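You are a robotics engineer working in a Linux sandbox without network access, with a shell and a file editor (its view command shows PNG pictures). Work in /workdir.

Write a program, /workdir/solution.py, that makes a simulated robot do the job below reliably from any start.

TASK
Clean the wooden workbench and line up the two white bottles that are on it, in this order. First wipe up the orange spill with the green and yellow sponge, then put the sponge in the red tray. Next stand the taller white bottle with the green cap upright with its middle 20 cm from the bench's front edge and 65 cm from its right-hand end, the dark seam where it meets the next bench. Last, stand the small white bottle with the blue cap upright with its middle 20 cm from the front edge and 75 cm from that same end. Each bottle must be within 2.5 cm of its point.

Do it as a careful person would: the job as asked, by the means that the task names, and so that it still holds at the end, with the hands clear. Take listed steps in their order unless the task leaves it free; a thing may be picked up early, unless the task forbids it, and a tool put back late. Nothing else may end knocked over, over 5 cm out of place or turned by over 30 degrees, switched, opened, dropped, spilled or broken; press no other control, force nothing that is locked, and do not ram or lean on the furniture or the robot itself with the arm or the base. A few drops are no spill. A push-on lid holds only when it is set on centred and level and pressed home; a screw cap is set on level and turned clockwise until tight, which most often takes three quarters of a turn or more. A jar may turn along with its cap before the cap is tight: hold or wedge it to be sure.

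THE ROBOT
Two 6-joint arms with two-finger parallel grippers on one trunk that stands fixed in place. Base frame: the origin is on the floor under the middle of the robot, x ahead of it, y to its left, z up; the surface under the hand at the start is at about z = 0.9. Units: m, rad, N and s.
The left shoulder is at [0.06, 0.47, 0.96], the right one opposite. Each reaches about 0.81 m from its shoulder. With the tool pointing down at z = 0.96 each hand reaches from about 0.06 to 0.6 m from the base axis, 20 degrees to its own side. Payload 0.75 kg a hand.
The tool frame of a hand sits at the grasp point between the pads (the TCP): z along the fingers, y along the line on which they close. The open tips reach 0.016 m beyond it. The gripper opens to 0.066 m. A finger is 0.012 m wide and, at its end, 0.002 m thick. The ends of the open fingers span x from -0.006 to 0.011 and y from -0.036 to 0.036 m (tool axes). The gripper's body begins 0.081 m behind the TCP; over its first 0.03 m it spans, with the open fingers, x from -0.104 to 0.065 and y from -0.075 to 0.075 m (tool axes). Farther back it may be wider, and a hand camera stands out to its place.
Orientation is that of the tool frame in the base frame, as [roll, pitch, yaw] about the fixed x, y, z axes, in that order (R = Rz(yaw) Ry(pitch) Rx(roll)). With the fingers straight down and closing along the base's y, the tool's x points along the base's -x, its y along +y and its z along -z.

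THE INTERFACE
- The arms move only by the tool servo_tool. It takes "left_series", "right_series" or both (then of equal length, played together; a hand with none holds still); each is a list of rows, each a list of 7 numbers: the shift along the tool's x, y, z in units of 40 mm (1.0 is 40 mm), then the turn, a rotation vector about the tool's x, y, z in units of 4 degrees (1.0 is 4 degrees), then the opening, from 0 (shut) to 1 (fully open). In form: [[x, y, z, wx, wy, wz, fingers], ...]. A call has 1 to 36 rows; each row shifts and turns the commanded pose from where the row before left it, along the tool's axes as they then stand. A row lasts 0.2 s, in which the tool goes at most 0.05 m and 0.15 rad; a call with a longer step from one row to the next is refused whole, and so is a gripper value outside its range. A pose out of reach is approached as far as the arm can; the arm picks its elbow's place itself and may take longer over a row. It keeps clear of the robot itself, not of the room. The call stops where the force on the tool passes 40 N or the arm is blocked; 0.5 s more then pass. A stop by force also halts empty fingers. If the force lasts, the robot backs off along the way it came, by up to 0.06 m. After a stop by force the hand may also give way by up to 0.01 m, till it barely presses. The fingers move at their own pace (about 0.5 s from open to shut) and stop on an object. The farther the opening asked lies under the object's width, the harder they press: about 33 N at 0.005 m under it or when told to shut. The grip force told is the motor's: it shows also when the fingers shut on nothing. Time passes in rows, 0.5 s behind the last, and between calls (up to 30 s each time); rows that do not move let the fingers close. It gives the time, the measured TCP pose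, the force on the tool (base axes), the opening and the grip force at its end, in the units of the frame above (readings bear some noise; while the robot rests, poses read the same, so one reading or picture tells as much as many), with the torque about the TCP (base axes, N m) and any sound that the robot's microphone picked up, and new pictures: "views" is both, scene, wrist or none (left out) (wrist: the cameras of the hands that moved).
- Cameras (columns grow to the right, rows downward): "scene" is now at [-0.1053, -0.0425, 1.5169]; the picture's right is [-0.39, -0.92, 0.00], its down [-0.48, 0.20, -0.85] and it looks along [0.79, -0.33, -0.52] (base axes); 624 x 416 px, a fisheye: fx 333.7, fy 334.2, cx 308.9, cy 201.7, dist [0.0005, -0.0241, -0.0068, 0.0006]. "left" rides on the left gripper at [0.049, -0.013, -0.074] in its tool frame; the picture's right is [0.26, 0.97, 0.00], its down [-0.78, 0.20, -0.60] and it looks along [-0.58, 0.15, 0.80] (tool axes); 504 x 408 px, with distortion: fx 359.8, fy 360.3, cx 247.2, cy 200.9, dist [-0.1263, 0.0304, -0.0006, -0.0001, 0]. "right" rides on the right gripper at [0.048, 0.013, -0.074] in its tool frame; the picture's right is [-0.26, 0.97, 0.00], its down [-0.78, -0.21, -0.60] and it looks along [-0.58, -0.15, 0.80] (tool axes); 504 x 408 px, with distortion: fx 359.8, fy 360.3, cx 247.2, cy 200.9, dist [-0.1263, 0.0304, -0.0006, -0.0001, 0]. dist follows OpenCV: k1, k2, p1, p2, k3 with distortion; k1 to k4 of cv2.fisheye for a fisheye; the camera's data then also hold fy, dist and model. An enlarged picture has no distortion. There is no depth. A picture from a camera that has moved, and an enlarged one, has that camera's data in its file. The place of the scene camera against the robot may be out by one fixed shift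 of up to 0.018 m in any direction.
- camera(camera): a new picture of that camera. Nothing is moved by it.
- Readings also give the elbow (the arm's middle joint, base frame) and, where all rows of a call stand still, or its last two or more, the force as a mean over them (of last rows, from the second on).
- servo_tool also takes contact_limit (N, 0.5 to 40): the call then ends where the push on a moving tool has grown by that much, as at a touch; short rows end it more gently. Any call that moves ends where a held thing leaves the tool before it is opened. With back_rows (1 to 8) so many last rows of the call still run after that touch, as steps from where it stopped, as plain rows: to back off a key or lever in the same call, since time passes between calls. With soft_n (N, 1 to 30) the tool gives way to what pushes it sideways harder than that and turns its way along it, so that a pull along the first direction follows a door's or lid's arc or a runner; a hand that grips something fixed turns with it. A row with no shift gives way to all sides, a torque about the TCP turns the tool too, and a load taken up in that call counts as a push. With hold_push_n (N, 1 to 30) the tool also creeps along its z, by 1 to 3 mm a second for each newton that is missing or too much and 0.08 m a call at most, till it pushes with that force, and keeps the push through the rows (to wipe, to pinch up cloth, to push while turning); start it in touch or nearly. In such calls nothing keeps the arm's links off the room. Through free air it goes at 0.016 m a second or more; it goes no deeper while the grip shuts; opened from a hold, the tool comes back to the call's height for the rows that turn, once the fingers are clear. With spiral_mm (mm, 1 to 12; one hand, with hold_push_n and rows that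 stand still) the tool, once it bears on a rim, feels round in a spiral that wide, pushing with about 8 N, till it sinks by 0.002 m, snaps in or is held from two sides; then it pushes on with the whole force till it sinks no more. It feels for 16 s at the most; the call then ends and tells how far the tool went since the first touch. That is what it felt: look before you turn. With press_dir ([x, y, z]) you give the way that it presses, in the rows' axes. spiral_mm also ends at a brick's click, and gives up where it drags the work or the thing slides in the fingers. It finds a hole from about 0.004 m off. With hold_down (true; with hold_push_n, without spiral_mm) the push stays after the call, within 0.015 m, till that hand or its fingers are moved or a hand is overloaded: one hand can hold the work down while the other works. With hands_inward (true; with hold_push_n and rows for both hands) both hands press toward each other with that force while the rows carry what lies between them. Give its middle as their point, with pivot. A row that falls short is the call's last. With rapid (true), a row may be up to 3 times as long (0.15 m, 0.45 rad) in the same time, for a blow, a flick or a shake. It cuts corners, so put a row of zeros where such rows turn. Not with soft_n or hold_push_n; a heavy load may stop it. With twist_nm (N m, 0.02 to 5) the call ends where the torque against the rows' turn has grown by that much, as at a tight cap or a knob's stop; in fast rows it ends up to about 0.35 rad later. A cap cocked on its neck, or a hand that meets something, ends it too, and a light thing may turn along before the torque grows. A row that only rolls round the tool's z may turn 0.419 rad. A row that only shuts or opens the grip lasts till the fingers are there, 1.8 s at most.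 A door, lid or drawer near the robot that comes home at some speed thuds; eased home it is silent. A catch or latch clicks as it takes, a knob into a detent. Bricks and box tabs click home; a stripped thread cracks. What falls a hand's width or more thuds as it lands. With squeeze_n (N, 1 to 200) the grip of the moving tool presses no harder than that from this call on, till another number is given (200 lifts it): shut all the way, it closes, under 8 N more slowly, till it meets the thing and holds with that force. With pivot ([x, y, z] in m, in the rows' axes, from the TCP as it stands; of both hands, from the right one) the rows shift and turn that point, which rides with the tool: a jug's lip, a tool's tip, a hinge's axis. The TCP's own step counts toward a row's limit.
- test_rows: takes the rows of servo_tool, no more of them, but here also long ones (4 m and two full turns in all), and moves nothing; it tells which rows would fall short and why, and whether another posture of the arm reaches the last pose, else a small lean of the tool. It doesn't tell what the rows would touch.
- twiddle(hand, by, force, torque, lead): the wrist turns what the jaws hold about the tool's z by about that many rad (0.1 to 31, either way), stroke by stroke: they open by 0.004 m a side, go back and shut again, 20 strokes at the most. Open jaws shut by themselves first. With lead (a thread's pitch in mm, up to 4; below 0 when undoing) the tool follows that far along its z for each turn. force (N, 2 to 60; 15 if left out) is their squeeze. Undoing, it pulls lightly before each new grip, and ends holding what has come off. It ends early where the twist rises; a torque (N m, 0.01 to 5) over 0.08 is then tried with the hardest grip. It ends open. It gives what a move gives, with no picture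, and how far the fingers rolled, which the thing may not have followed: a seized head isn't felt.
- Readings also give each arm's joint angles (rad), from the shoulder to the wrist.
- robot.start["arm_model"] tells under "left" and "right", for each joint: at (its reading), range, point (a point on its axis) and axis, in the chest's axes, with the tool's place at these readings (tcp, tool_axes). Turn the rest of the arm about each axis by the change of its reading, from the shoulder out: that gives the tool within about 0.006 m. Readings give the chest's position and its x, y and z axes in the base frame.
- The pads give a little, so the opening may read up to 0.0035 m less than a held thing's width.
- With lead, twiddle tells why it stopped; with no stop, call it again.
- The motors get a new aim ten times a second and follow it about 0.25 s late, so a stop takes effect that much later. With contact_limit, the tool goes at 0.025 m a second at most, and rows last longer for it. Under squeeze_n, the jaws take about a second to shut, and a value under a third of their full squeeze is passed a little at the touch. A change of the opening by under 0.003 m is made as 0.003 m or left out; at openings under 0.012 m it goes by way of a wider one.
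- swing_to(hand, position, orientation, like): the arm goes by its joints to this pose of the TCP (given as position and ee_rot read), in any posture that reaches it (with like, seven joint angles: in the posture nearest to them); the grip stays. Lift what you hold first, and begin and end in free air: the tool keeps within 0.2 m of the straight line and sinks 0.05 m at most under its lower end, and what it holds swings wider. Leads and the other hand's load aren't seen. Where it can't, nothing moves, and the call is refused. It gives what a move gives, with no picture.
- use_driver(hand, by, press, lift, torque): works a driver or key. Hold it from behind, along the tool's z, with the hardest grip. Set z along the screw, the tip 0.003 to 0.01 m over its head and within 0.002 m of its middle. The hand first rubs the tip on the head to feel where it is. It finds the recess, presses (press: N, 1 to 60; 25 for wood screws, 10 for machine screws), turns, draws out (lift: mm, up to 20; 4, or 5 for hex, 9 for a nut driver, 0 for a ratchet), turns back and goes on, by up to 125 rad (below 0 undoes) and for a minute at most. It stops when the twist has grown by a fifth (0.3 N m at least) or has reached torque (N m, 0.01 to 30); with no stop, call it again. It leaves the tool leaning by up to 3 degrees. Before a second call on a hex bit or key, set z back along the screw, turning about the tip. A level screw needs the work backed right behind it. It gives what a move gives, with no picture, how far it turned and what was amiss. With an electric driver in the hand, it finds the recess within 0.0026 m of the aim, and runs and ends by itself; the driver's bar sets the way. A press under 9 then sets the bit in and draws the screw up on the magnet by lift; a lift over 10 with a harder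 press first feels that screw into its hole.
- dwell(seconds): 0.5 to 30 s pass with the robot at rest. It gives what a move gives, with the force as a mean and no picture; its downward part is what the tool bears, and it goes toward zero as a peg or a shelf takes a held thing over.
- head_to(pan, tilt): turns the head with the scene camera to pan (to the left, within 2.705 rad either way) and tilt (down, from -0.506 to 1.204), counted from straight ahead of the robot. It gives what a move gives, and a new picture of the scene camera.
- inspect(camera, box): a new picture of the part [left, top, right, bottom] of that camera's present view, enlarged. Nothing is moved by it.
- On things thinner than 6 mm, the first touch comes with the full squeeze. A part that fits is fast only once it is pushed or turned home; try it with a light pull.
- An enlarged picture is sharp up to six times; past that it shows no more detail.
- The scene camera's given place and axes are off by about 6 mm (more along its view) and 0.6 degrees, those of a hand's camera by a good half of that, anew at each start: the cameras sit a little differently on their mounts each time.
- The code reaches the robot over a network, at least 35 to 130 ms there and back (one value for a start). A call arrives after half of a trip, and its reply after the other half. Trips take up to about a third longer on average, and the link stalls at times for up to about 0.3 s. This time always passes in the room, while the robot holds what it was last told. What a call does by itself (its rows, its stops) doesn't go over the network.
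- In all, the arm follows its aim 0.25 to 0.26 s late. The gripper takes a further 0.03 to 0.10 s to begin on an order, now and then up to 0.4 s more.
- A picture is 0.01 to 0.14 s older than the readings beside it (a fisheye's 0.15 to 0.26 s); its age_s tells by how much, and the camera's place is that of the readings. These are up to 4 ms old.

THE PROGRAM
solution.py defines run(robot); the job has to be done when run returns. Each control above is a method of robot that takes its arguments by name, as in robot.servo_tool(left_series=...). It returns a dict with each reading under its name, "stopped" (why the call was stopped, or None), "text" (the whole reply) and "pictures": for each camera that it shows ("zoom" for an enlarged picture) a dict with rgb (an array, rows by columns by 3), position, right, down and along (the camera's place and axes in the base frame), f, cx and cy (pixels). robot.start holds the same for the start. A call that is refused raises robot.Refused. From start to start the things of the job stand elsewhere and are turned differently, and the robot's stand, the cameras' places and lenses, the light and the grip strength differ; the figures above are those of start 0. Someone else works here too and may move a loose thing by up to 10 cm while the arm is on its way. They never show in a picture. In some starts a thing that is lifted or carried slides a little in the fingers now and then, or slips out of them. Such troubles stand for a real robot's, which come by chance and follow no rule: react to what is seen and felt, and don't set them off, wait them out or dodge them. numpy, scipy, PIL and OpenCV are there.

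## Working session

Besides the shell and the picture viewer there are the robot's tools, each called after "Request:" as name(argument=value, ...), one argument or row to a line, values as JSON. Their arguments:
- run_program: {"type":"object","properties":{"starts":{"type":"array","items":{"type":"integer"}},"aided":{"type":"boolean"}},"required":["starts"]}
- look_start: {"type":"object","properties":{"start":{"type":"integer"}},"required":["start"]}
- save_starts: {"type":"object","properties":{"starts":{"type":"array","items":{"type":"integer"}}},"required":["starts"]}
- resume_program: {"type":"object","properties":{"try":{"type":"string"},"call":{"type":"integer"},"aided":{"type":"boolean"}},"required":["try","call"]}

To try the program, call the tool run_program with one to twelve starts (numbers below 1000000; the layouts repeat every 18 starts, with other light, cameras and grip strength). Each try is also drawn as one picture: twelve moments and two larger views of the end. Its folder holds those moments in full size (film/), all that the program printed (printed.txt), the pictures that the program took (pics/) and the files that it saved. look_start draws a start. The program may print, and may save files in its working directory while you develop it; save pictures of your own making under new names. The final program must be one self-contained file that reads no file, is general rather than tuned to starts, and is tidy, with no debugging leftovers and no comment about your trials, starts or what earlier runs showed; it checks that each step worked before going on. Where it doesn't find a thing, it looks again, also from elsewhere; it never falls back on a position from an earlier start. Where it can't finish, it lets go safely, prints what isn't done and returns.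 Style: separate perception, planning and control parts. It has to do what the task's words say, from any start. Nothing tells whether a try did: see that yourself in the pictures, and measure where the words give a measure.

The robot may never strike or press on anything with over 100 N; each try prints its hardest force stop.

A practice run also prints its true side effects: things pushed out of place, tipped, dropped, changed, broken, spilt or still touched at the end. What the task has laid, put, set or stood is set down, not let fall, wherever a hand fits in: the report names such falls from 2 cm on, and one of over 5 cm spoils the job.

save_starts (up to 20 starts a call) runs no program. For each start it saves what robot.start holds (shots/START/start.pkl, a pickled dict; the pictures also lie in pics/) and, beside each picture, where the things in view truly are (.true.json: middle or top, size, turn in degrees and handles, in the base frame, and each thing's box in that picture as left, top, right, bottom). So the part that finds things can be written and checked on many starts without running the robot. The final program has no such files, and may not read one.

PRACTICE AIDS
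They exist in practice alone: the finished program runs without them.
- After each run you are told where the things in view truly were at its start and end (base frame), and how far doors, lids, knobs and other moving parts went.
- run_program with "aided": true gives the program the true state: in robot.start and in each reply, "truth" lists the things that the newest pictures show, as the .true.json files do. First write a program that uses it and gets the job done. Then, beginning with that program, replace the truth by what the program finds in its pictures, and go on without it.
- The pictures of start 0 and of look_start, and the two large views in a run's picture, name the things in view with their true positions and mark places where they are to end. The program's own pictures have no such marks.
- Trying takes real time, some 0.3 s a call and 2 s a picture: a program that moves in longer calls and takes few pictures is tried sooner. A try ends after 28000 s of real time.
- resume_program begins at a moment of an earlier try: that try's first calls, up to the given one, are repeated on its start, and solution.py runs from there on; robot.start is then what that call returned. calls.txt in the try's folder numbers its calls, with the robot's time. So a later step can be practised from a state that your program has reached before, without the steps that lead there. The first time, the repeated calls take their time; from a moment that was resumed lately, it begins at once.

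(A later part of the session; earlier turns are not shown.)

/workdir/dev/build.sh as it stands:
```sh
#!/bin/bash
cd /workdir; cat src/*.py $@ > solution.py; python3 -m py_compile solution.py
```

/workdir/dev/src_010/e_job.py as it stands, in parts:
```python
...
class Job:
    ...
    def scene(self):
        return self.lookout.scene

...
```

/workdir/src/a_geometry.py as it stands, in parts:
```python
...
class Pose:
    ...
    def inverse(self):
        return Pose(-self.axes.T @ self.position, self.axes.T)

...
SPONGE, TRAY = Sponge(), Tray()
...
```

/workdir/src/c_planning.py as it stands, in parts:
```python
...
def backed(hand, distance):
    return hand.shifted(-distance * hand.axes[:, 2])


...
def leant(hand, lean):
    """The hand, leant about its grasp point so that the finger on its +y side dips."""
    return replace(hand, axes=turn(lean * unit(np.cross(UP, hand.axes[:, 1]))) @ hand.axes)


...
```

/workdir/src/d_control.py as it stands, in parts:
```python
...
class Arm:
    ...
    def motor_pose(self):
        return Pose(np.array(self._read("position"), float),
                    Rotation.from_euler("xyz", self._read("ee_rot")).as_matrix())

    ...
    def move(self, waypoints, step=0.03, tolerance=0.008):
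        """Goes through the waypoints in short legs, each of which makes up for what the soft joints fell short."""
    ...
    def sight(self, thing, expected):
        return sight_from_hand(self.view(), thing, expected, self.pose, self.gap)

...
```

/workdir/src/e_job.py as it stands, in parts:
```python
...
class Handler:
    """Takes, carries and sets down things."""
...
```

```bash
cd /workdir && cat > dev/brief.sh <<'EOF'
#!/bin/bash
# the surveys, setbacks and failed sightings of a logged try
for d in "$@"; do echo "== $d"; grep -E "^##|survey \{|NONE|STOP.*limit|SOUND|<grip|lay_sponge_flat" $d/log.txt | sed -E "s/.*survey \{.*('red t': \([^)]*\)).*('spong': \([^)]*\)).*/  \1 \2/; s/ p\[.*\| / /; s/ p\[.*//; s/, /,/g" | uniq -c | cut -c6-110 | head -${N:-14}; done
EOF
chmod +x dev/brief.sh; dev/brief.sh runs/045_start1027; ls runs/045_start1027/pics | head -40 | grep png | tr '\n' ' '
```

```text
== runs/045_start1027
 1   'red t': ([0.453,-0.182],0) 'spong': ([0.279,0.019],89)
 1 ## Setback: the hand's camera does not see the sponge where it was.
 1   'red t': ([0.453,-0.182],0) 'spong': ([0.279,0.019],89)
 1 38 ser set_fingers<grip l2 t137 spong [0.279,0.02,0.932] 0.965
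 1   'red t': ([0.453,-0.182],0) 'spong': ([0.291,-0.038],90)
 1 70 ser reach_for<lay_sponge_flat r5 t174
 1 71 ser move<lay_sponge_flat r4 t176 spong [0.29,-0.043,0.933] 0.967
 1 72 ser move<lay_sponge_flat r4 t177 spong [0.29,-0.064,0.931] 0.965
 1   'red t': ([0.453,-0.182],0) 'spong': ([0.291,-0.09],0)
 1 103 ser set_fingers<grip r2 t216 spong [0.292,-0.103,0.917] 0.933
 1   'red t': ([0.453,-0.182],0) 'spong': ([0.455,-0.194],0)
 1 155 ser set_fingers<grip l2 t284 tall  [0.429,0.266,0.965] 0
 1   'red t': ([0.453,-0.182],0) 'spong': ([0.455,-0.194],0)
 1 184 ser set_fingers<grip l2 t316 small [0.324,0.283,0.945] 0
100_scene.png 101_zoom.png 102_zoom.png 103_zoom.png 104_zoom.png 105_zoom.png 106_zoom.png 107_zoom.png 113_zoom.png 114_left.png 119_left.png 124_zoom.png 125_zoom.png 126_zoom.png 127_zoom.png 128_zoom.png 134_zoom.png 135_left.png 139_left.png 148_zoom.png 
```

Request:
resume_program(
  try="044_start1031",
  call=75,
  aided=true,
)

```text
start 1031: the program ran to its end; ended at 269 s after 156 calls; force stops 0; side effects: none; picture: runs/046_start1031/film.png
truly, at the start (base frame, m): sponge middle [0.408, -0.208, 0.916]; red tray middle [0.475, -0.354, 0.922], turned -7.0 degrees; tyre sealant bottle middle [0.515, 0.1, 0.965], turned 126.0 degrees; tyre bench top top [0.418, 0.02, 0.9], turned -90.0 degrees; thread lock bottle middle [0.299, 0.128, 0.945], turned 60.0 degrees; tube patch middle [0.35, -0.32, 0.901], turned 90.0 degrees; tube patch middle [0.37, -0.36, 0.901], turned 90.0 degrees; tube patch middle [0.35, -0.4, 0.901], turned 90.0 degrees; air hose middle [0.687, 0.044, 0.912]
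truly, at the end (base frame, m): sponge middle [0.491, -0.351, 0.92]; red tray middle [0.475, -0.355, 0.922], turned -6.0 degrees; tyre sealant bottle middle [0.468, -0.082, 0.965], turned 115.0 degrees; tyre bench top top [0.418, 0.02, 0.9], turned -90.0 degrees; thread lock bottle middle [0.469, 0.014, 0.945], turned 83.0 degrees; tube patch middle [0.35, -0.4, 0.901], turned 90.0 degrees; half-filled inner tube middle [0.45, -0.58, 0.915], turned 130.0 degrees; tube patch middle [0.37, -0.36, 0.901], turned 90.0 degrees; scooter wheel middle [0.42, 0.62, 0.925], turned -70.0 degrees; tube patch middle [0.35, -0.32, 0.901], turned 90.0 degrees; rubber mallet middle [0.595, 0.32, 0.929], turned 90.0 degrees; half-filled inner tube middle [0.41, -0.85, 0.915], turned 130.0 degrees; patch press start button middle [0.643, -0.6, 0.93], slid to -0.0 (shut 0.0, open 0.003); patch press power switch middle [0.631, -0.655, 0.924], turned to -0.0 degrees (shut 0.0, open 50.0)
truly, parts that move: patch press start button slides from 0 (shut) to 3 (open) mm: -0 at the start, -0 to -0 on the way, -0 at the end; patch press power switch turns from 0 (shut) to 50 (open) degrees: -0 at the start, -0 to -0 on the way, -0 at the end; tyre inflator vent button slides from 0 (shut) to 3 (open) mm: -0 at the start, -0 to -0 on the way, -0 at the end; tyre inflator fill button slides from 0 (shut) to 3 (open) mm: -0 at the start, -0 to -0 on the way, -0 at the end; tyre inflator pressure dial turns from 0 (shut) to 120 (open) degrees: -0 at the start, -0 to -0 on the way, -0 at the end; bead breaker lever turns from 0 (shut) to 70 (open) degrees: -0 at the start, -0 to -0 on the way, -0 at the end; compressor power switch turns from 0 (shut) to 50 (open) degrees: -0 at the start, -0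 to -0 on the way, -0 at the end
The job is done.
```

Request:
resume_program(
  try="040_start1013",
  call=74,
  aided=true,
)

```text
start 1013: the program ran to its end; ended at 266 s after 154 calls; force stops 0; side effects: none; picture: runs/047_start1013/film.png
truly, at the start (base frame, m): sponge middle [0.408, -0.208, 0.916]; red tray middle [0.475, -0.354, 0.922], turned -7.0 degrees; tyre sealant bottle middle [0.515, 0.1, 0.965], turned 126.0 degrees; tyre bench top top [0.418, 0.02, 0.9], turned -90.0 degrees; thread lock bottle middle [0.299, 0.128, 0.945], turned 60.0 degrees; tube patch middle [0.35, -0.32, 0.901], turned 90.0 degrees; tube patch middle [0.37, -0.36, 0.901], turned 90.0 degrees; tube patch middle [0.35, -0.4, 0.901], turned 90.0 degrees; air hose middle [0.687, 0.043, 0.912]
truly, at the end (base frame, m): sponge middle [0.493, -0.366, 0.92]; red tray middle [0.476, -0.363, 0.922], turned -3.0 degrees; tyre sealant bottle middle [0.468, -0.083, 0.965], turned 110.0 degrees; tyre bench top top [0.418, 0.02, 0.9], turned -90.0 degrees; thread lock bottle middle [0.468, 0.014, 0.945], turned 109.0 degrees; tube patch middle [0.35, -0.4, 0.901], turned 90.0 degrees; half-filled inner tube middle [0.45, -0.58, 0.915], turned 130.0 degrees; tube patch middle [0.37, -0.36, 0.901], turned 90.0 degrees; scooter wheel middle [0.42, 0.62, 0.925], turned -70.0 degrees; tube patch middle [0.35, -0.32, 0.901], turned 90.0 degrees; rubber mallet middle [0.595, 0.32, 0.929], turned 90.0 degrees; half-filled inner tube middle [0.41, -0.85, 0.915], turned 130.0 degrees; patch press start button middle [0.643, -0.6, 0.93], slid to -0.0 (shut 0.0, open 0.003)
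truly, parts that move: patch press start button slides from 0 (shut) to 3 (open) mm: -0 at the start, -0 to -0 on the way, -0 at the end; patch press power switch turns from 0 (shut) to 50 (open) degrees: -0 at the start, -0 to -0 on the way, -0 at the end; tyre inflator vent button slides from 0 (shut) to 3 (open) mm: -0 at the start, -0 to -0 on the way, -0 at the end; tyre inflator fill button slides from 0 (shut) to 3 (open) mm: -0 at the start, -0 to -0 on the way, -0 at the end; bead breaker lever turns from 0 (shut) to 70 (open) degrees: -0 at the start, -0 to -0 on the way, -0 at the end; compressor power switch turns from 0 (shut) to 50 (open) degrees: -0 at the start, -0 to -0 on the way, -0 at the end; tyre inflator pressure dial turns from 0 (shut) to 120 (open) degrees: -0 at the start, -0 to -0 on the way, -0 at the end
The job is done.
```

Request:
resume_program(
  try="040_start73",
  call=118,
  aided=true,
)

```text
start 73: the program ran to its end; ended at 395 s after 221 calls; force stops 0; side effects: none; picture: runs/048_start73/film.png
truly, at the start (base frame, m): sponge middle [0.261, 0.021, 0.916]; red tray middle [0.45, -0.18, 0.922], turned 90.0 degrees; tyre sealant bottle middle [0.428, 0.266, 0.965], turned -68.0 degrees; tyre bench top top [0.368, 0.12, 0.9], turned -90.0 degrees; thread lock bottle middle [0.323, 0.281, 0.945], turned -138.0 degrees; tube patch middle [0.3, -0.22, 0.901], turned 90.0 degrees; tube patch middle [0.32, -0.26, 0.901], turned 90.0 degrees; tube patch middle [0.3, -0.3, 0.901], turned 90.0 degrees; air hose middle [0.637, 0.144, 0.912]; rubber mallet middle [0.545, 0.42, 0.929], turned 90.0 degrees
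truly, at the end (base frame, m): sponge middle [0.45, -0.193, 0.92]; red tray middle [0.45, -0.18, 0.922], turned 90.0 degrees; tyre sealant bottle middle [0.42, 0.016, 0.965], turned -71.0 degrees; tyre bench top top [0.368, 0.12, 0.9], turned -90.0 degrees; thread lock bottle middle [0.422, 0.117, 0.945], turned -156.0 degrees; half-filled inner tube middle [0.4, -0.48, 0.915], turned 130.0 degrees; tube patch middle [0.3, -0.3, 0.901], turned 90.0 degrees; half-filled inner tube middle [0.36, -0.75, 0.915], turned 130.0 degrees; rubber mallet middle [0.545, 0.42, 0.929], turned 90.0 degrees; tube patch middle [0.32, -0.26, 0.901], turned 90.0 degrees; scooter wheel middle [0.37, 0.72, 0.925], turned -70.0 degrees; patch press power switch middle [0.581, -0.555, 0.924], turned to -0.0 degrees (shut 0.0, open 50.0); patch press start button middle [0.593, -0.5, 0.93], slid to -0.0 (shut 0.0, open 0.003); tube patch middle [0.3, -0.22, 0.901], turned 90.0 degrees
truly, parts that move: patch press power switch turns from 0 (shut) to 50 (open) degrees: -0 at the start, -0 to -0 on the way, -0 at the end; patch press start button slides from 0 (shut) to 3 (open) mm: -0 at the start, -0 to -0 on the way, -0 at the end; tyre inflator vent button slides from 0 (shut) to 3 (open) mm: -0 at the start, -0 to -0 on the way, -0 at the end; tyre inflator fill button slides from 0 (shut) to 3 (open) mm: -0 at the start, -0 to -0 on the way, -0 at the end; tyre inflator pressure dial turns from 0 (shut) to 120 (open) degrees: -0 at the start, -0 to -0 on the way, -0 at the end; bead breaker lever turns from 0 (shut) to 70 (open) degrees: -0 at the start, -0 to -0 on the way, -0 at the end; compressor power switch turns from 0 (shut) to 50 (open) degrees: -0 at the start, -0 to -0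 on the way, -0 at the end
Setback: the sponge does not lie flat between the fingers.
The job is done.
```

Request:
resume_program(
  try="041_start1021",
  call=261,
  aided=true,
)

```text
start 1021: the program ran to its end; ended at 529 s after 182 calls; force stops 0; side effects: none; picture: runs/049_start1021/film.png
truly, at the start (base frame, m): sponge middle [0.268, -0.129, 0.916]; red tray middle [0.459, -0.304, 0.922], turned -109.0 degrees; tyre sealant bottle middle [0.438, 0.204, 0.965], turned 57.0 degrees; tyre bench top top [0.368, 0.02, 0.9], turned -90.0 degrees; thread lock bottle middle [0.292, 0.17, 0.945], turned 67.0 degrees; tube patch middle [0.3, -0.32, 0.901], turned 90.0 degrees; tube patch middle [0.32, -0.36, 0.901], turned 90.0 degrees; tube patch middle [0.3, -0.4, 0.901], turned 90.0 degrees; air hose middle [0.637, 0.043, 0.912]; half-filled inner tube middle [0.4, -0.58, 0.915], turned 130.0 degrees; air chuck middle [0.71, -0.085, 0.957], turned -90.0 degrees
truly, at the end (base frame, m): sponge middle [0.454, -0.314, 0.92]; red tray middle [0.46, -0.303, 0.922], turned -109.0 degrees; tyre sealant bottle middle [0.419, -0.081, 0.965], turned 11.0 degrees; tyre bench top top [0.368, 0.02, 0.9], turned -90.0 degrees; thread lock bottle middle [0.42, 0.019, 0.945], turned 22.0 degrees; half-filled inner tube middle [0.4, -0.58, 0.915], turned 130.0 degrees; tube patch middle [0.3, -0.4, 0.901], turned 90.0 degrees; scooter wheel middle [0.37, 0.62, 0.925], turned -70.0 degrees; tube patch middle [0.32, -0.36, 0.901], turned 90.0 degrees; tube patch middle [0.3, -0.32, 0.901], turned 90.0 degrees; rubber mallet middle [0.545, 0.32, 0.929], turned 90.0 degrees; patch press start button middle [0.593, -0.6, 0.93], slid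 to -0.0 (shut 0.0, open 0.003); patch press power switch middle [0.58, -0.655, 0.924], turned to -0.0 degrees (shut 0.0, open 50.0); half-filled inner tube middle [0.36, -0.85, 0.915], turned 130.0 degrees
truly, parts that move: patch press start button slides from 0 (shut) to 3 (open) mm: -0 at the start, -0 to -0 on the way, -0 at the end; patch press power switch turns from 0 (shut) to 50 (open) degrees: -0 at the start, -0 to -0 on the way, -0 at the end; tyre inflator vent button slides from 0 (shut) to 3 (open) mm: -0 at the start, -0 to -0 on the way, -0 at the end; tyre inflator fill button slides from 0 (shut) to 3 (open) mm: -0 at the start, -0 to -0 on the way, -0 at the end; tyre inflator pressure dial turns from 0 (shut) to 120 (open) degrees: -0 at the start, -0 to -0 on the way, -0 at the end; bead breaker lever turns from 0 (shut) to 70 (open) degrees: -0 at the start, -0 to -0 on the way, -0 at the end; compressor power switch turns from 0 (shut) to 50 (open) degrees: -0 at the start, -0 to -0 on the way, -0 at the end
The job is done.
```

Request:
resume_program(
  try="041_start73",
  call=79,
  aided=true,
)

```text
start 73: the program ran to its end; ended at 303 s after 185 calls; force stops 0; side effects: none; picture: runs/050_start73/film.png
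truly, at the start (base frame, m): sponge middle [0.261, 0.021, 0.916]; red tray middle [0.45, -0.18, 0.922], turned 90.0 degrees; tyre sealant bottle middle [0.428, 0.266, 0.965], turned -68.0 degrees; tyre bench top top [0.368, 0.12, 0.9], turned -90.0 degrees; thread lock bottle middle [0.323, 0.281, 0.945], turned -138.0 degrees; tube patch middle [0.3, -0.22, 0.901], turned 90.0 degrees; tube patch middle [0.32, -0.26, 0.901], turned 90.0 degrees; tube patch middle [0.3, -0.3, 0.901], turned 90.0 degrees; air hose middle [0.637, 0.144, 0.912]; rubber mallet middle [0.545, 0.42, 0.929], turned 90.0 degrees
truly, at the end (base frame, m): sponge middle [0.453, -0.192, 0.92]; red tray middle [0.45, -0.18, 0.922], turned 90.0 degrees; tyre sealant bottle middle [0.42, 0.016, 0.965], turned -68.0 degrees; tyre bench top top [0.368, 0.12, 0.9], turned -90.0 degrees; thread lock bottle middle [0.421, 0.119, 0.945], turned -160.0 degrees; half-filled inner tube middle [0.4, -0.48, 0.915], turned 130.0 degrees; tube patch middle [0.3, -0.3, 0.901], turned 90.0 degrees; half-filled inner tube middle [0.36, -0.75, 0.915], turned 130.0 degrees; rubber mallet middle [0.545, 0.42, 0.929], turned 90.0 degrees; tube patch middle [0.32, -0.26, 0.901], turned 90.0 degrees; scooter wheel middle [0.37, 0.72, 0.925], turned -70.0 degrees; patch press power switch middle [0.581, -0.555, 0.924], turned to -0.0 degrees (shut 0.0, open 50.0); patch press start button middle [0.593, -0.5, 0.93], slid to -0.0 (shut 0.0, open 0.003); tube patch middle [0.3, -0.22, 0.901], turned 90.0 degrees
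truly, parts that move: patch press power switch turns from 0 (shut) to 50 (open) degrees: -0 at the start, -0 to -0 on the way, -0 at the end; patch press start button slides from 0 (shut) to 3 (open) mm: -0 at the start, -0 to -0 on the way, -0 at the end; tyre inflator vent button slides from 0 (shut) to 3 (open) mm: -0 at the start, -0 to -0 on the way, -0 at the end; tyre inflator fill button slides from 0 (shut) to 3 (open) mm: -0 at the start, -0 to -0 on the way, -0 at the end; tyre inflator pressure dial turns from 0 (shut) to 120 (open) degrees: -0 at the start, -0 to -0 on the way, -0 at the end; bead breaker lever turns from 0 (shut) to 70 (open) degrees: -0 at the start, -0 to -0 on the way, -0 at the end; compressor power switch turns from 0 (shut) to 50 (open) degrees: -0 at the start, -0 to -0 on the way, -0 at the end
The job is done.
```

```bash
cd /workdir && N=11 dev/brief.sh runs/048_start73; grep -E "straddle|sink_to" runs/048_start73/log.txt | head -14 | sed -E 's/ F\[[^]]*\]//; s/, /,/g; s/ g0[^ ]*//' | cut -c1-110; sed -n 1,26p runs/045_start1027/log.txt | grep sight | cut -c1-150; python3 - <<'EOF'
import cv2,numpy as np,glob
a=[cv2.imread(f'/workdir/runs/045_start1027/pics/{n}_left.png') for n in (114,119)]
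cv2.imwrite('/tmp/a.png',cv2.resize(np.hstack(a),None,fx=0.7,fy=0.7))
EOF
```

```text
== runs/048_start73
 1   'red t': ([0.453,-0.183],0) 'spong': ([0.267,0.019],90)
 1 20 ser set_fingers<grip l2 t170 spong [0.268,0.02,0.933] 0.965
 1   'red t': ([0.453,-0.183],0) 'spong': ([0.288,-0.036],90)
 1 52 ser reach_for<lay_sponge_flat r6 t205
 1 53 ser move<lay_sponge_flat r4 t206 spong [0.288,-0.04,0.933] 0.967
 1 54 ser move<lay_sponge_flat r4 t207 spong [0.288,-0.063,0.931] 0.964
 1   'red t': ([0.453,-0.183],0) 'spong': ([0.29,-0.088],0)
 1 ## Setback: the sponge does not lie flat between the fingers.
 1   'red t': ([0.453,-0.183],0) 'spong': ([0.292,-0.107],0)
 1 121 ser set_fingers<grip r2 t283 spong [0.292,-0.123,0.917] 0.934
 1   'red t': ([0.453,-0.183],0) 'spong': ([0.454,-0.195],0)
74 ser move<straddle r4 t230 p[0.276,-0.056,0.967]
75 ser move<straddle r3 t232 p[0.286,-0.047,0.969]
76 ser move<straddle r4 t233 p[0.287,-0.045,0.955]
77 ser sink_to<straddle r3 t234 p[0.286,-0.054,0.945]
78 ser sink_to<straddle r2 t235 p[0.288,-0.062,0.944] | spong [0.289,-0.088,0.917] 0.932
79 ser sink_to<straddle r3 t236 p[0.288,-0.069,0.944] | spong [0.29,-0.092,0.917] 0.934
80 ser sink_to<straddle r3 t238 p[0.288,-0.075,0.946] | spong [0.29,-0.096,0.919] 0.938
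81 ser sink_to<straddle r4 t239 p[0.289,-0.08,0.948] | spong [0.291,-0.099,0.921] 0.943
82 ser sink_to<straddle r4 t240 p[0.288,-0.085,0.945] | spong [0.292,-0.101,0.923] 0.947
83 ser move<straddle r4 t242 p[0.289,-0.088,0.931] | spong [0.292,-0.104,0.919] 0.939
84 cam view<straddle
110 ser move<straddle r4 t271 p[0.279,-0.077,0.968]
111 ser move<straddle r4 t272 p[0.291,-0.066,0.97]
112 ser move<straddle r4 t273 p[0.291,-0.066,0.954]
14 cam view<sight
    sight sponge tool-axes shift [7.9, -0.8, -5.6] turn [1.0, 1.3, -1.1] in-tool [20.0, 2.5, 93.8] corr [0.0, 0.0, 0.0] [0.0, 0.0, 0.0]
18 cam view<sight
    sight sponge tool-axes shift [-5.1, 2.2, 16.3] turn [0.2, -0.9, 0.3] in-tool [6.8, 2.9, 86.7] corr [-5.6, -1.2, 5.3] [-1.0, -1.3, 1.1]
```

View /tmp/a.png

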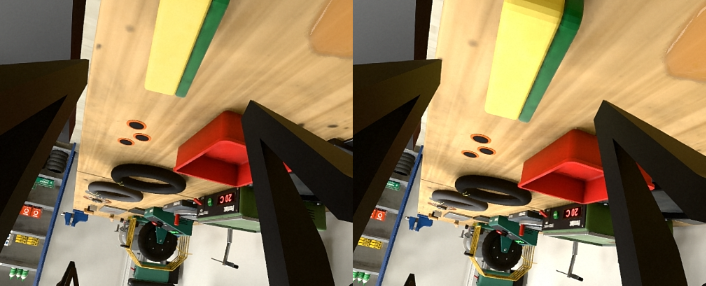

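```bash
cd /workdir && cat > dev/lean_test.py <<'EOF'

# ---- development: where the hand truly is, by its camera, when it leans to either side ----
def _lean_probe(self, arm, pick):
    lying = self.lookout.scene.places[SPONGE]; base = backed(pick.hand, 0.05); out = []
    for lean in (0.4, 0, -0.4, 0):
        arm.move([leant(base, lean)], 0.012, tolerance=0.003)
        seen = arm.sight(SPONGE, lying)
        hand = seen and lying @ seen.inverse() @ arm.pose
        out.append(hand and dict(lean=lean, true=(hand.position, hand.axes), motor=(arm.motor_pose.position, arm.motor_pose.axes)))
    _pickle.dump(dict(out=out, corr=(arm.correction.position, arm.correction.axes), side=arm.side, shoulder=arm.shape.shoulder, lever=arm.shape.hand), open('lean.pkl', 'wb'))
    raise StopAsyncIteration
Handler.straddle = _lean_probe
_run2 = run
def run(robot):
    with suppress(StopAsyncIteration): _run2(robot)
EOF
dev/build.sh dev/logwrap.py dev/lean_test.py && echo built
```

```text
built
```

Request:
run_program(
  starts=[73,1027,1031,1013,59,70,1025,1021],
)

```text
start 73: the program ran to its end; ended at 35 s after 33 calls; force stops 0; side effects: sponge was laid on the spill, not wiped over it; picture: runs/051_start73/film.png
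truly, at the start (base frame, m): sponge middle [0.261, 0.021, 0.916]; red tray middle [0.45, -0.18, 0.922], turned 90.0 degrees; tyre sealant bottle middle [0.428, 0.266, 0.965], turned -68.0 degrees; tyre bench top top [0.368, 0.12, 0.9], turned -90.0 degrees; thread lock bottle middle [0.323, 0.281, 0.945], turned -138.0 degrees; tube patch middle [0.3, -0.22, 0.901], turned 90.0 degrees; tube patch middle [0.32, -0.26, 0.901], turned 90.0 degrees; tube patch middle [0.3, -0.3, 0.901], turned 90.0 degrees; air hose middle [0.637, 0.144, 0.912]; rubber mallet middle [0.545, 0.42, 0.929], turned 90.0 degrees
truly, at the end (base frame, m): sponge middle [0.263, 0.021, 0.916]; red tray middle [0.45, -0.18, 0.922], turned 90.0 degrees; tyre sealant bottle middle [0.428, 0.266, 0.965], turned -68.0 degrees; tyre bench top top [0.368, 0.12, 0.9], turned -90.0 degrees; thread lock bottle middle [0.323, 0.281, 0.945], turned -138.0 degrees; tube patch middle [0.3, -0.22, 0.901], turned 90.0 degrees; tube patch middle [0.32, -0.26, 0.901], turned 90.0 degrees; tube patch middle [0.3, -0.3, 0.901], turned 90.0 degrees; rubber mallet middle [0.545, 0.42, 0.929], turned 90.0 degrees; scooter wheel middle [0.37, 0.72, 0.925], turned -70.0 degrees; air hose middle [0.637, 0.144, 0.912]; small tyre middle [0.452, -0.102, 0.61], turned 115.0 degrees
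truly, parts that move: patch press power switch turns from 0 (shut) to 50 (open) degrees: -0 at the start, -0 to -0 on the way, -0 at the end; patch press start button slides from 0 (shut) to 3 (open) mm: -0 at the start, -0 to -0 on the way, -0 at the end

start 1027: the program ran to its end; ended at 36 s after 33 calls; force stops 0; side effects: sponge was laid on the spill, not wiped over it; picture: runs/051_start1027/film.png
truly, at the start (base frame, m): sponge middle [0.261, 0.021, 0.916]; red tray middle [0.45, -0.18, 0.922], turned 90.0 degrees; tyre sealant bottle middle [0.428, 0.266, 0.965], turned -68.0 degrees; tyre bench top top [0.368, 0.12, 0.9], turned -90.0 degrees; thread lock bottle middle [0.323, 0.281, 0.945], turned -138.0 degrees; tube patch middle [0.3, -0.22, 0.901], turned 90.0 degrees; tube patch middle [0.32, -0.26, 0.901], turned 90.0 degrees; tube patch middle [0.3, -0.3, 0.901], turned 90.0 degrees; air hose middle [0.637, 0.143, 0.912]; rubber mallet middle [0.545, 0.42, 0.929], turned 90.0 degrees
truly, at the end (base frame, m): sponge middle [0.262, 0.02, 0.916]; red tray middle [0.45, -0.18, 0.922], turned 90.0 degrees; tyre sealant bottle middle [0.428, 0.266, 0.965], turned -68.0 degrees; tyre bench top top [0.368, 0.12, 0.9], turned -90.0 degrees; thread lock bottle middle [0.323, 0.281, 0.945], turned -138.0 degrees; tube patch middle [0.3, -0.22, 0.901], turned 90.0 degrees; tube patch middle [0.32, -0.26, 0.901], turned 90.0 degrees; tube patch middle [0.3, -0.3, 0.901], turned 90.0 degrees; rubber mallet middle [0.545, 0.42, 0.929], turned 90.0 degrees; scooter wheel middle [0.37, 0.72, 0.925], turned -70.0 degrees; air hose middle [0.637, 0.143, 0.912]; small tyre middle [0.452, -0.102, 0.61], turned 115.0 degrees
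truly, parts that move: patch press power switch turns from 0 (shut) to 50 (open) degrees: -0 at the start, -0 to -0 on the way, -0 at the end; patch press start button slides from 0 (shut) to 3 (open) mm: -0 at the start, -0 to -0 on the way, -0 at the end

start 1031: the program ran to its end; ended at 29 s after 30 calls; force stops 0; side effects: sponge was laid on the spill, not wiped over it; picture: runs/051_start1031/film.png
truly, at the start (base frame, m): sponge middle [0.408, -0.208, 0.916]; red tray middle [0.475, -0.354, 0.922], turned -7.0 degrees; tyre sealant bottle middle [0.515, 0.1, 0.965], turned 126.0 degrees; tyre bench top top [0.418, 0.02, 0.9], turned -90.0 degrees; thread lock bottle middle [0.299, 0.128, 0.945], turned 60.0 degrees; tube patch middle [0.35, -0.32, 0.901], turned 90.0 degrees; tube patch middle [0.37, -0.36, 0.901], turned 90.0 degrees; tube patch middle [0.35, -0.4, 0.901], turned 90.0 degrees; air hose middle [0.687, 0.044, 0.912]
truly, at the end (base frame, m): sponge middle [0.408, -0.208, 0.916]; red tray middle [0.475, -0.354, 0.922], turned -7.0 degrees; tyre sealant bottle middle [0.515, 0.1, 0.965], turned 126.0 degrees; tyre bench top top [0.418, 0.02, 0.9], turned -90.0 degrees; thread lock bottle middle [0.299, 0.128, 0.945], turned 60.0 degrees; tube patch middle [0.35, -0.32, 0.901], turned 90.0 degrees; tube patch middle [0.37, -0.36, 0.901], turned 90.0 degrees; tube patch middle [0.35, -0.4, 0.901], turned 90.0 degrees; scooter wheel middle [0.42, 0.62, 0.925], turned -70.0 degrees; half-filled inner tube middle [0.45, -0.58, 0.915], turned 130.0 degrees; small tyre middle [0.502, -0.202, 0.61], turned 115.0 degrees; air chuck middle [0.76, -0.085, 0.957], turned -90.0 degrees; air hose middle [0.687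, 0.044, 0.912]; rubber mallet middle [0.595, 0.32, 0.929], turned 90.0 degrees; small tyre middle [0.501, -0.204, 0.56], turned 161.0 degrees; small tyre middle [0.498, -0.436, 0.61], turned -59.0 degrees
truly, parts that move: patch press start button slides from 0 (shut) to 3 (open) mm: -0 at the start, -0 to -0 on the way, -0 at the end; patch press power switch turns from 0 (shut) to 50 (open) degrees: -0 at the start, -0 to -0 on the way, -0 at the end

start 1013: the program ran to its end; ended at 30 s after 30 calls; force stops 0; side effects: sponge was laid on the spill, not wiped over it; picture: runs/051_start1013/film.png
truly, at the start (base frame, m): sponge middle [0.408, -0.208, 0.916]; red tray middle [0.475, -0.354, 0.922], turned -7.0 degrees; tyre sealant bottle middle [0.515, 0.1, 0.965], turned 126.0 degrees; tyre bench top top [0.418, 0.02, 0.9], turned -90.0 degrees; thread lock bottle middle [0.299, 0.128, 0.945], turned 60.0 degrees; tube patch middle [0.35, -0.32, 0.901], turned 90.0 degrees; tube patch middle [0.37, -0.36, 0.901], turned 90.0 degrees; tube patch middle [0.35, -0.4, 0.901], turned 90.0 degrees; air hose middle [0.687, 0.043, 0.912]
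truly, at the end (base frame, m): sponge middle [0.408, -0.208, 0.916]; red tray middle [0.475, -0.354, 0.922], turned -7.0 degrees; tyre sealant bottle middle [0.515, 0.1, 0.965], turned 126.0 degrees; tyre bench top top [0.418, 0.02, 0.9], turned -90.0 degrees; thread lock bottle middle [0.299, 0.128, 0.945], turned 60.0 degrees; tube patch middle [0.35, -0.32, 0.901], turned 90.0 degrees; tube patch middle [0.37, -0.36, 0.901], turned 90.0 degrees; tube patch middle [0.35, -0.4, 0.901], turned 90.0 degrees; scooter wheel middle [0.42, 0.62, 0.925], turned -70.0 degrees; half-filled inner tube middle [0.45, -0.58, 0.915], turned 130.0 degrees; small tyre middle [0.502, -0.202, 0.61], turned 115.0 degrees; air chuck middle [0.76, -0.085, 0.957], turned -90.0 degrees; air hose middle [0.687, 0.043, 0.912]; rubber mallet middle [0.595, 0.32, 0.929], turned 90.0 degrees; small tyre middle [0.501, -0.205, 0.56], turned 161.0 degrees; small tyre middle [0.498, -0.436, 0.61], turned -59.0 degrees
truly, parts that move: patch press start button slides from 0 (shut) to 3 (open) mm: -0 at the start, -0 to -0 on the way, -0 at the end; patch press power switch turns from 0 (shut) to 50 (open) degrees: -0 at the start, -0 to -0 on the way, -0 at the end

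start 59: the program ran to its end; ended at 30 s after 30 calls; force stops 0; side effects: sponge was laid on the spill, not wiped over it; picture: runs/051_start59/film.png
truly, at the start (base frame, m): sponge middle [0.408, -0.208, 0.916]; red tray middle [0.475, -0.354, 0.922], turned -7.0 degrees; tyre sealant bottle middle [0.515, 0.1, 0.965], turned 126.0 degrees; tyre bench top top [0.418, 0.02, 0.9], turned -90.0 degrees; thread lock bottle middle [0.299, 0.128, 0.945], turned 60.0 degrees; tube patch middle [0.35, -0.32, 0.901], turned 90.0 degrees; tube patch middle [0.37, -0.36, 0.901], turned 90.0 degrees; tube patch middle [0.35, -0.4, 0.901], turned 90.0 degrees; air hose middle [0.687, 0.043, 0.912]
truly, at the end (base frame, m): sponge middle [0.408, -0.208, 0.916]; red tray middle [0.475, -0.354, 0.922], turned -7.0 degrees; tyre sealant bottle middle [0.515, 0.1, 0.965], turned 126.0 degrees; tyre bench top top [0.418, 0.02, 0.9], turned -90.0 degrees; thread lock bottle middle [0.299, 0.128, 0.945], turned 60.0 degrees; tube patch middle [0.35, -0.32, 0.901], turned 90.0 degrees; tube patch middle [0.37, -0.36, 0.901], turned 90.0 degrees; tube patch middle [0.35, -0.4, 0.901], turned 90.0 degrees; scooter wheel middle [0.42, 0.62, 0.925], turned -70.0 degrees; half-filled inner tube middle [0.45, -0.58, 0.915], turned 130.0 degrees; small tyre middle [0.502, -0.202, 0.61], turned 115.0 degrees; air chuck middle [0.76, -0.085, 0.957], turned -90.0 degrees; air hose middle [0.687, 0.043, 0.912]; rubber mallet middle [0.595, 0.32, 0.929], turned 90.0 degrees; small tyre middle [0.501, -0.205, 0.56], turned 161.0 degrees; small tyre middle [0.498, -0.436, 0.61], turned -59.0 degrees
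truly, parts that move: patch press start button slides from 0 (shut) to 3 (open) mm: -0 at the start, -0 to -0 on the way, -0 at the end; patch press power switch turns from 0 (shut) to 50 (open) degrees: -0 at the start, -0 to -0 on the way, -0 at the end

start 70: the program ran to its end; ended at 34 s after 32 calls; force stops 0; side effects: sponge was laid on the spill, not wiped over it; picture: runs/051_start70/film.png
truly, at the start (base frame, m): sponge middle [0.329, -0.211, 0.916]; red tray middle [0.476, -0.302, 0.922], turned 91.0 degrees; tyre sealant bottle middle [0.447, 0.028, 0.965], turned -124.0 degrees; tyre bench top top [0.368, -0.03, 0.9], turned -90.0 degrees; thread lock bottle middle [0.377, 0.068, 0.945], turned -97.0 degrees; tube patch middle [0.3, -0.37, 0.901], turned 90.0 degrees; tube patch middle [0.32, -0.41, 0.901], turned 90.0 degrees; tube patch middle [0.3, -0.45, 0.901], turned 90.0 degrees; air hose middle [0.637, -0.006, 0.912]; half-filled inner tube middle [0.4, -0.63, 0.915], turned 130.0 degrees
truly, at the end (base frame, m): sponge middle [0.329, -0.211, 0.916]; red tray middle [0.476, -0.302, 0.922], turned 91.0 degrees; tyre sealant bottle middle [0.447, 0.028, 0.965], turned -124.0 degrees; tyre bench top top [0.368, -0.03, 0.9], turned -90.0 degrees; thread lock bottle middle [0.377, 0.068, 0.945], turned -97.0 degrees; tube patch middle [0.3, -0.37, 0.901], turned 90.0 degrees; tube patch middle [0.32, -0.41, 0.901], turned 90.0 degrees; tube patch middle [0.3, -0.45, 0.901], turned 90.0 degrees; scooter wheel middle [0.37, 0.57, 0.925], turned -70.0 degrees; rubber mallet middle [0.545, 0.27, 0.929], turned 90.0 degrees; air hose middle [0.637, -0.006, 0.912]; small tyre middle [0.452, -0.252, 0.61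], turned 115.0 degrees; air chuck middle [0.71, -0.135, 0.957], turned -90.0 degrees; small tyre middle [0.451, -0.254, 0.56], turned 161.0 degrees; half-filled inner tube middle [0.4, -0.63, 0.915], turned 130.0 degrees
truly, parts that move: patch press start button slides from 0 (shut) to 3 (open) mm: -0 at the start, -0 to -0 on the way, -0 at the end; patch press power switch turns from 0 (shut) to 50 (open) degrees: -0 at the start, -0 to -0 on the way, -0 at the end

start 1025: the program ran to its end; ended at 32 s after 30 calls; force stops 0; side effects: sponge was laid on the spill, not wiped over it; picture: runs/051_start1025/film.png
truly, at the start (base frame, m): sponge middle [0.363, -0.283, 0.916]; red tray middle [0.504, -0.294, 0.922], turned 101.0 degrees; tyre sealant bottle middle [0.473, 0.062, 0.965], turned 25.0 degrees; tyre bench top top [0.418, -0.03, 0.9], turned -90.0 degrees; thread lock bottle middle [0.287, 0.089, 0.945], turned 155.0 degrees; tube patch middle [0.35, -0.37, 0.901], turned 90.0 degrees; tube patch middle [0.37, -0.41, 0.901], turned 90.0 degrees; tube patch middle [0.35, -0.45, 0.901], turned 90.0 degrees; half-filled inner tube middle [0.45, -0.63, 0.915], turned 130.0 degrees
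truly, at the end (base frame, m): sponge middle [0.363, -0.283, 0.916]; red tray middle [0.504, -0.294, 0.922], turned 101.0 degrees; tyre sealant bottle middle [0.473, 0.062, 0.965], turned 25.0 degrees; tyre bench top top [0.418, -0.03, 0.9], turned -90.0 degrees; thread lock bottle middle [0.287, 0.089, 0.945], turned 155.0 degrees; tube patch middle [0.35, -0.37, 0.901], turned 90.0 degrees; tube patch middle [0.37, -0.41, 0.901], turned 90.0 degrees; tube patch middle [0.35, -0.45, 0.901], turned 90.0 degrees; scooter wheel middle [0.42, 0.57, 0.925], turned -70.0 degrees; half-filled inner tube middle [0.45, -0.63, 0.915], turned 130.0 degrees; small tyre middle [0.502, -0.252, 0.61], turned 115.0 degrees; rubber mallet middle [0.595, 0.27, 0.929], turned 90.0 degrees; small tyre middle [0.498, -0.486, 0.61], turned -59.0 degrees; air chuck middle [0.76, -0.135, 0.957], turned -90.0 degrees; small tyre middle [0.501, -0.255, 0.56], turned 161.0 degrees; air hose middle [0.687, -0.007, 0.912]
truly, parts that move: patch press start button slides from 0 (shut) to 3 (open) mm: -0 at the start, -0 to -0 on the way, -0 at the end; patch press power switch turns from 0 (shut) to 50 (open) degrees: -0 at the start, -0 to -0 on the way, -0 at the end

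start 1021: the program ran to its end; ended at 33 s after 32 calls; force stops 0; side effects: sponge was laid on the spill, not wiped over it; picture: runs/051_start1021/film.png
truly, at the start (base frame, m): sponge middle [0.268, -0.129, 0.916]; red tray middle [0.459, -0.304, 0.922], turned -109.0 degrees; tyre sealant bottle middle [0.438, 0.204, 0.965], turned 57.0 degrees; tyre bench top top [0.368, 0.02, 0.9], turned -90.0 degrees; thread lock bottle middle [0.292, 0.17, 0.945], turned 67.0 degrees; tube patch middle [0.3, -0.32, 0.901], turned 90.0 degrees; tube patch middle [0.32, -0.36, 0.901], turned 90.0 degrees; tube patch middle [0.3, -0.4, 0.901], turned 90.0 degrees; air hose middle [0.637, 0.043, 0.912]; half-filled inner tube middle [0.4, -0.58, 0.915], turned 130.0 degrees; air chuck middle [0.71, -0.085, 0.957], turned -90.0 degrees
truly, at the end (base frame, m): sponge middle [0.268, -0.129, 0.916]; red tray middle [0.459, -0.304, 0.922], turned -109.0 degrees; tyre sealant bottle middle [0.438, 0.204, 0.965], turned 57.0 degrees; tyre bench top top [0.368, 0.02, 0.9], turned -90.0 degrees; thread lock bottle middle [0.292, 0.17, 0.945], turned 67.0 degrees; tube patch middle [0.3, -0.32, 0.901], turned 90.0 degrees; tube patch middle [0.32, -0.36, 0.901], turned 90.0 degrees; tube patch middle [0.3, -0.4, 0.901], turned 90.0 degrees; scooter wheel middle [0.37, 0.62, 0.925], turned -70.0 degrees; rubber mallet middle [0.545, 0.32, 0.929], turned 90.0 degrees; small tyre middle [0.452, -0.202, 0.61], turned 115.0 degrees; air hose middle [0.637, 0.043, 0.912]
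truly, parts that move: patch press start button slides from 0 (shut) to 3 (open) mm: -0 at the start, -0 to -0 on the way, -0 at the end; patch press power switch turns from 0 (shut) to 50 (open) degrees: -0 at the start, -0 to -0 on the way, -0 at the end
```

```bash
cd /workdir; ls; ls dev src; wc -l src/*.py solution.py; cat dev/build.sh; cat dev/lean_test.py
```

```text
__pycache__
dev
pics
runs
shots
solution.py
src
start0
dev:
brief.sh
build.sh
common.py
core.py
depth_test.py
e1.py
e2.py
ev.py
exp.py
exp10.py
exp2.py
exp3.py
exp4.py
exp5.py
exp6.py
exp7.py
exp8.py
exp9.py
exp_data.py
fitdeck.py
id1.py
id2.py
id3.py
idlib.py
lean_test.py
load.py
logwrap.py
m0.png
m1.png
m2.png
model.py
mont.py
only_pick.py
p.sh
seg.sh
solution_037.py
src_010
src_027
src_032
src_035
src_037
src_044
sub.py
sv.py
t1.py
t10.py
t11.py
t2.py
t20.py
t21.py
t22.py
t23.py
t24.py
t25.py
t26.py
t27.py
t28.py
t29.py
t3.py
t30.py
t31.py
t32.py
t33.py
t34.py
t35.py
t4.py
t5.py
t6.py
t7.py
t8.py
t9.py
tr.py
trouble1.py
trouble2.py
v.png
view.py

src:
a_geometry.py
b_perception.py
c_planning.py
d_control.py
e_job.py
   221 src/a_geometry.py
   559 src/b_perception.py
   406 src/c_planning.py
   210 src/d_control.py
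   428 src/e_job.py
  1916 solution.py
  3740 total
#!/bin/bash
cd /workdir; cat src/*.py $@ > solution.py; python3 -m py_compile solution.py

# ---- development: where the hand truly is, by its camera, when it leans to either side ----
def _lean_probe(self, arm, pick):
    lying = self.lookout.scene.places[SPONGE]; base = backed(pick.hand, 0.05); out = []
    for lean in (0.4, 0, -0.4, 0):
        arm.move([leant(base, lean)], 0.012, tolerance=0.003)
        seen = arm.sight(SPONGE, lying)
        hand = seen and lying @ seen.inverse() @ arm.pose
        out.append(hand and dict(lean=lean, true=(hand.position, hand.axes), motor=(arm.motor_pose.position, arm.motor_pose.axes)))
    _pickle.dump(dict(out=out, corr=(arm.correction.position, arm.correction.axes), side=arm.side, shoulder=arm.shape.shoulder, lever=arm.shape.hand), open('lean.pkl', 'wb'))
    raise StopAsyncIteration
Handler.straddle = _lean_probe
_run2 = run
def run(robot):
    with suppress(StopAsyncIteration): _run2(robot)
```

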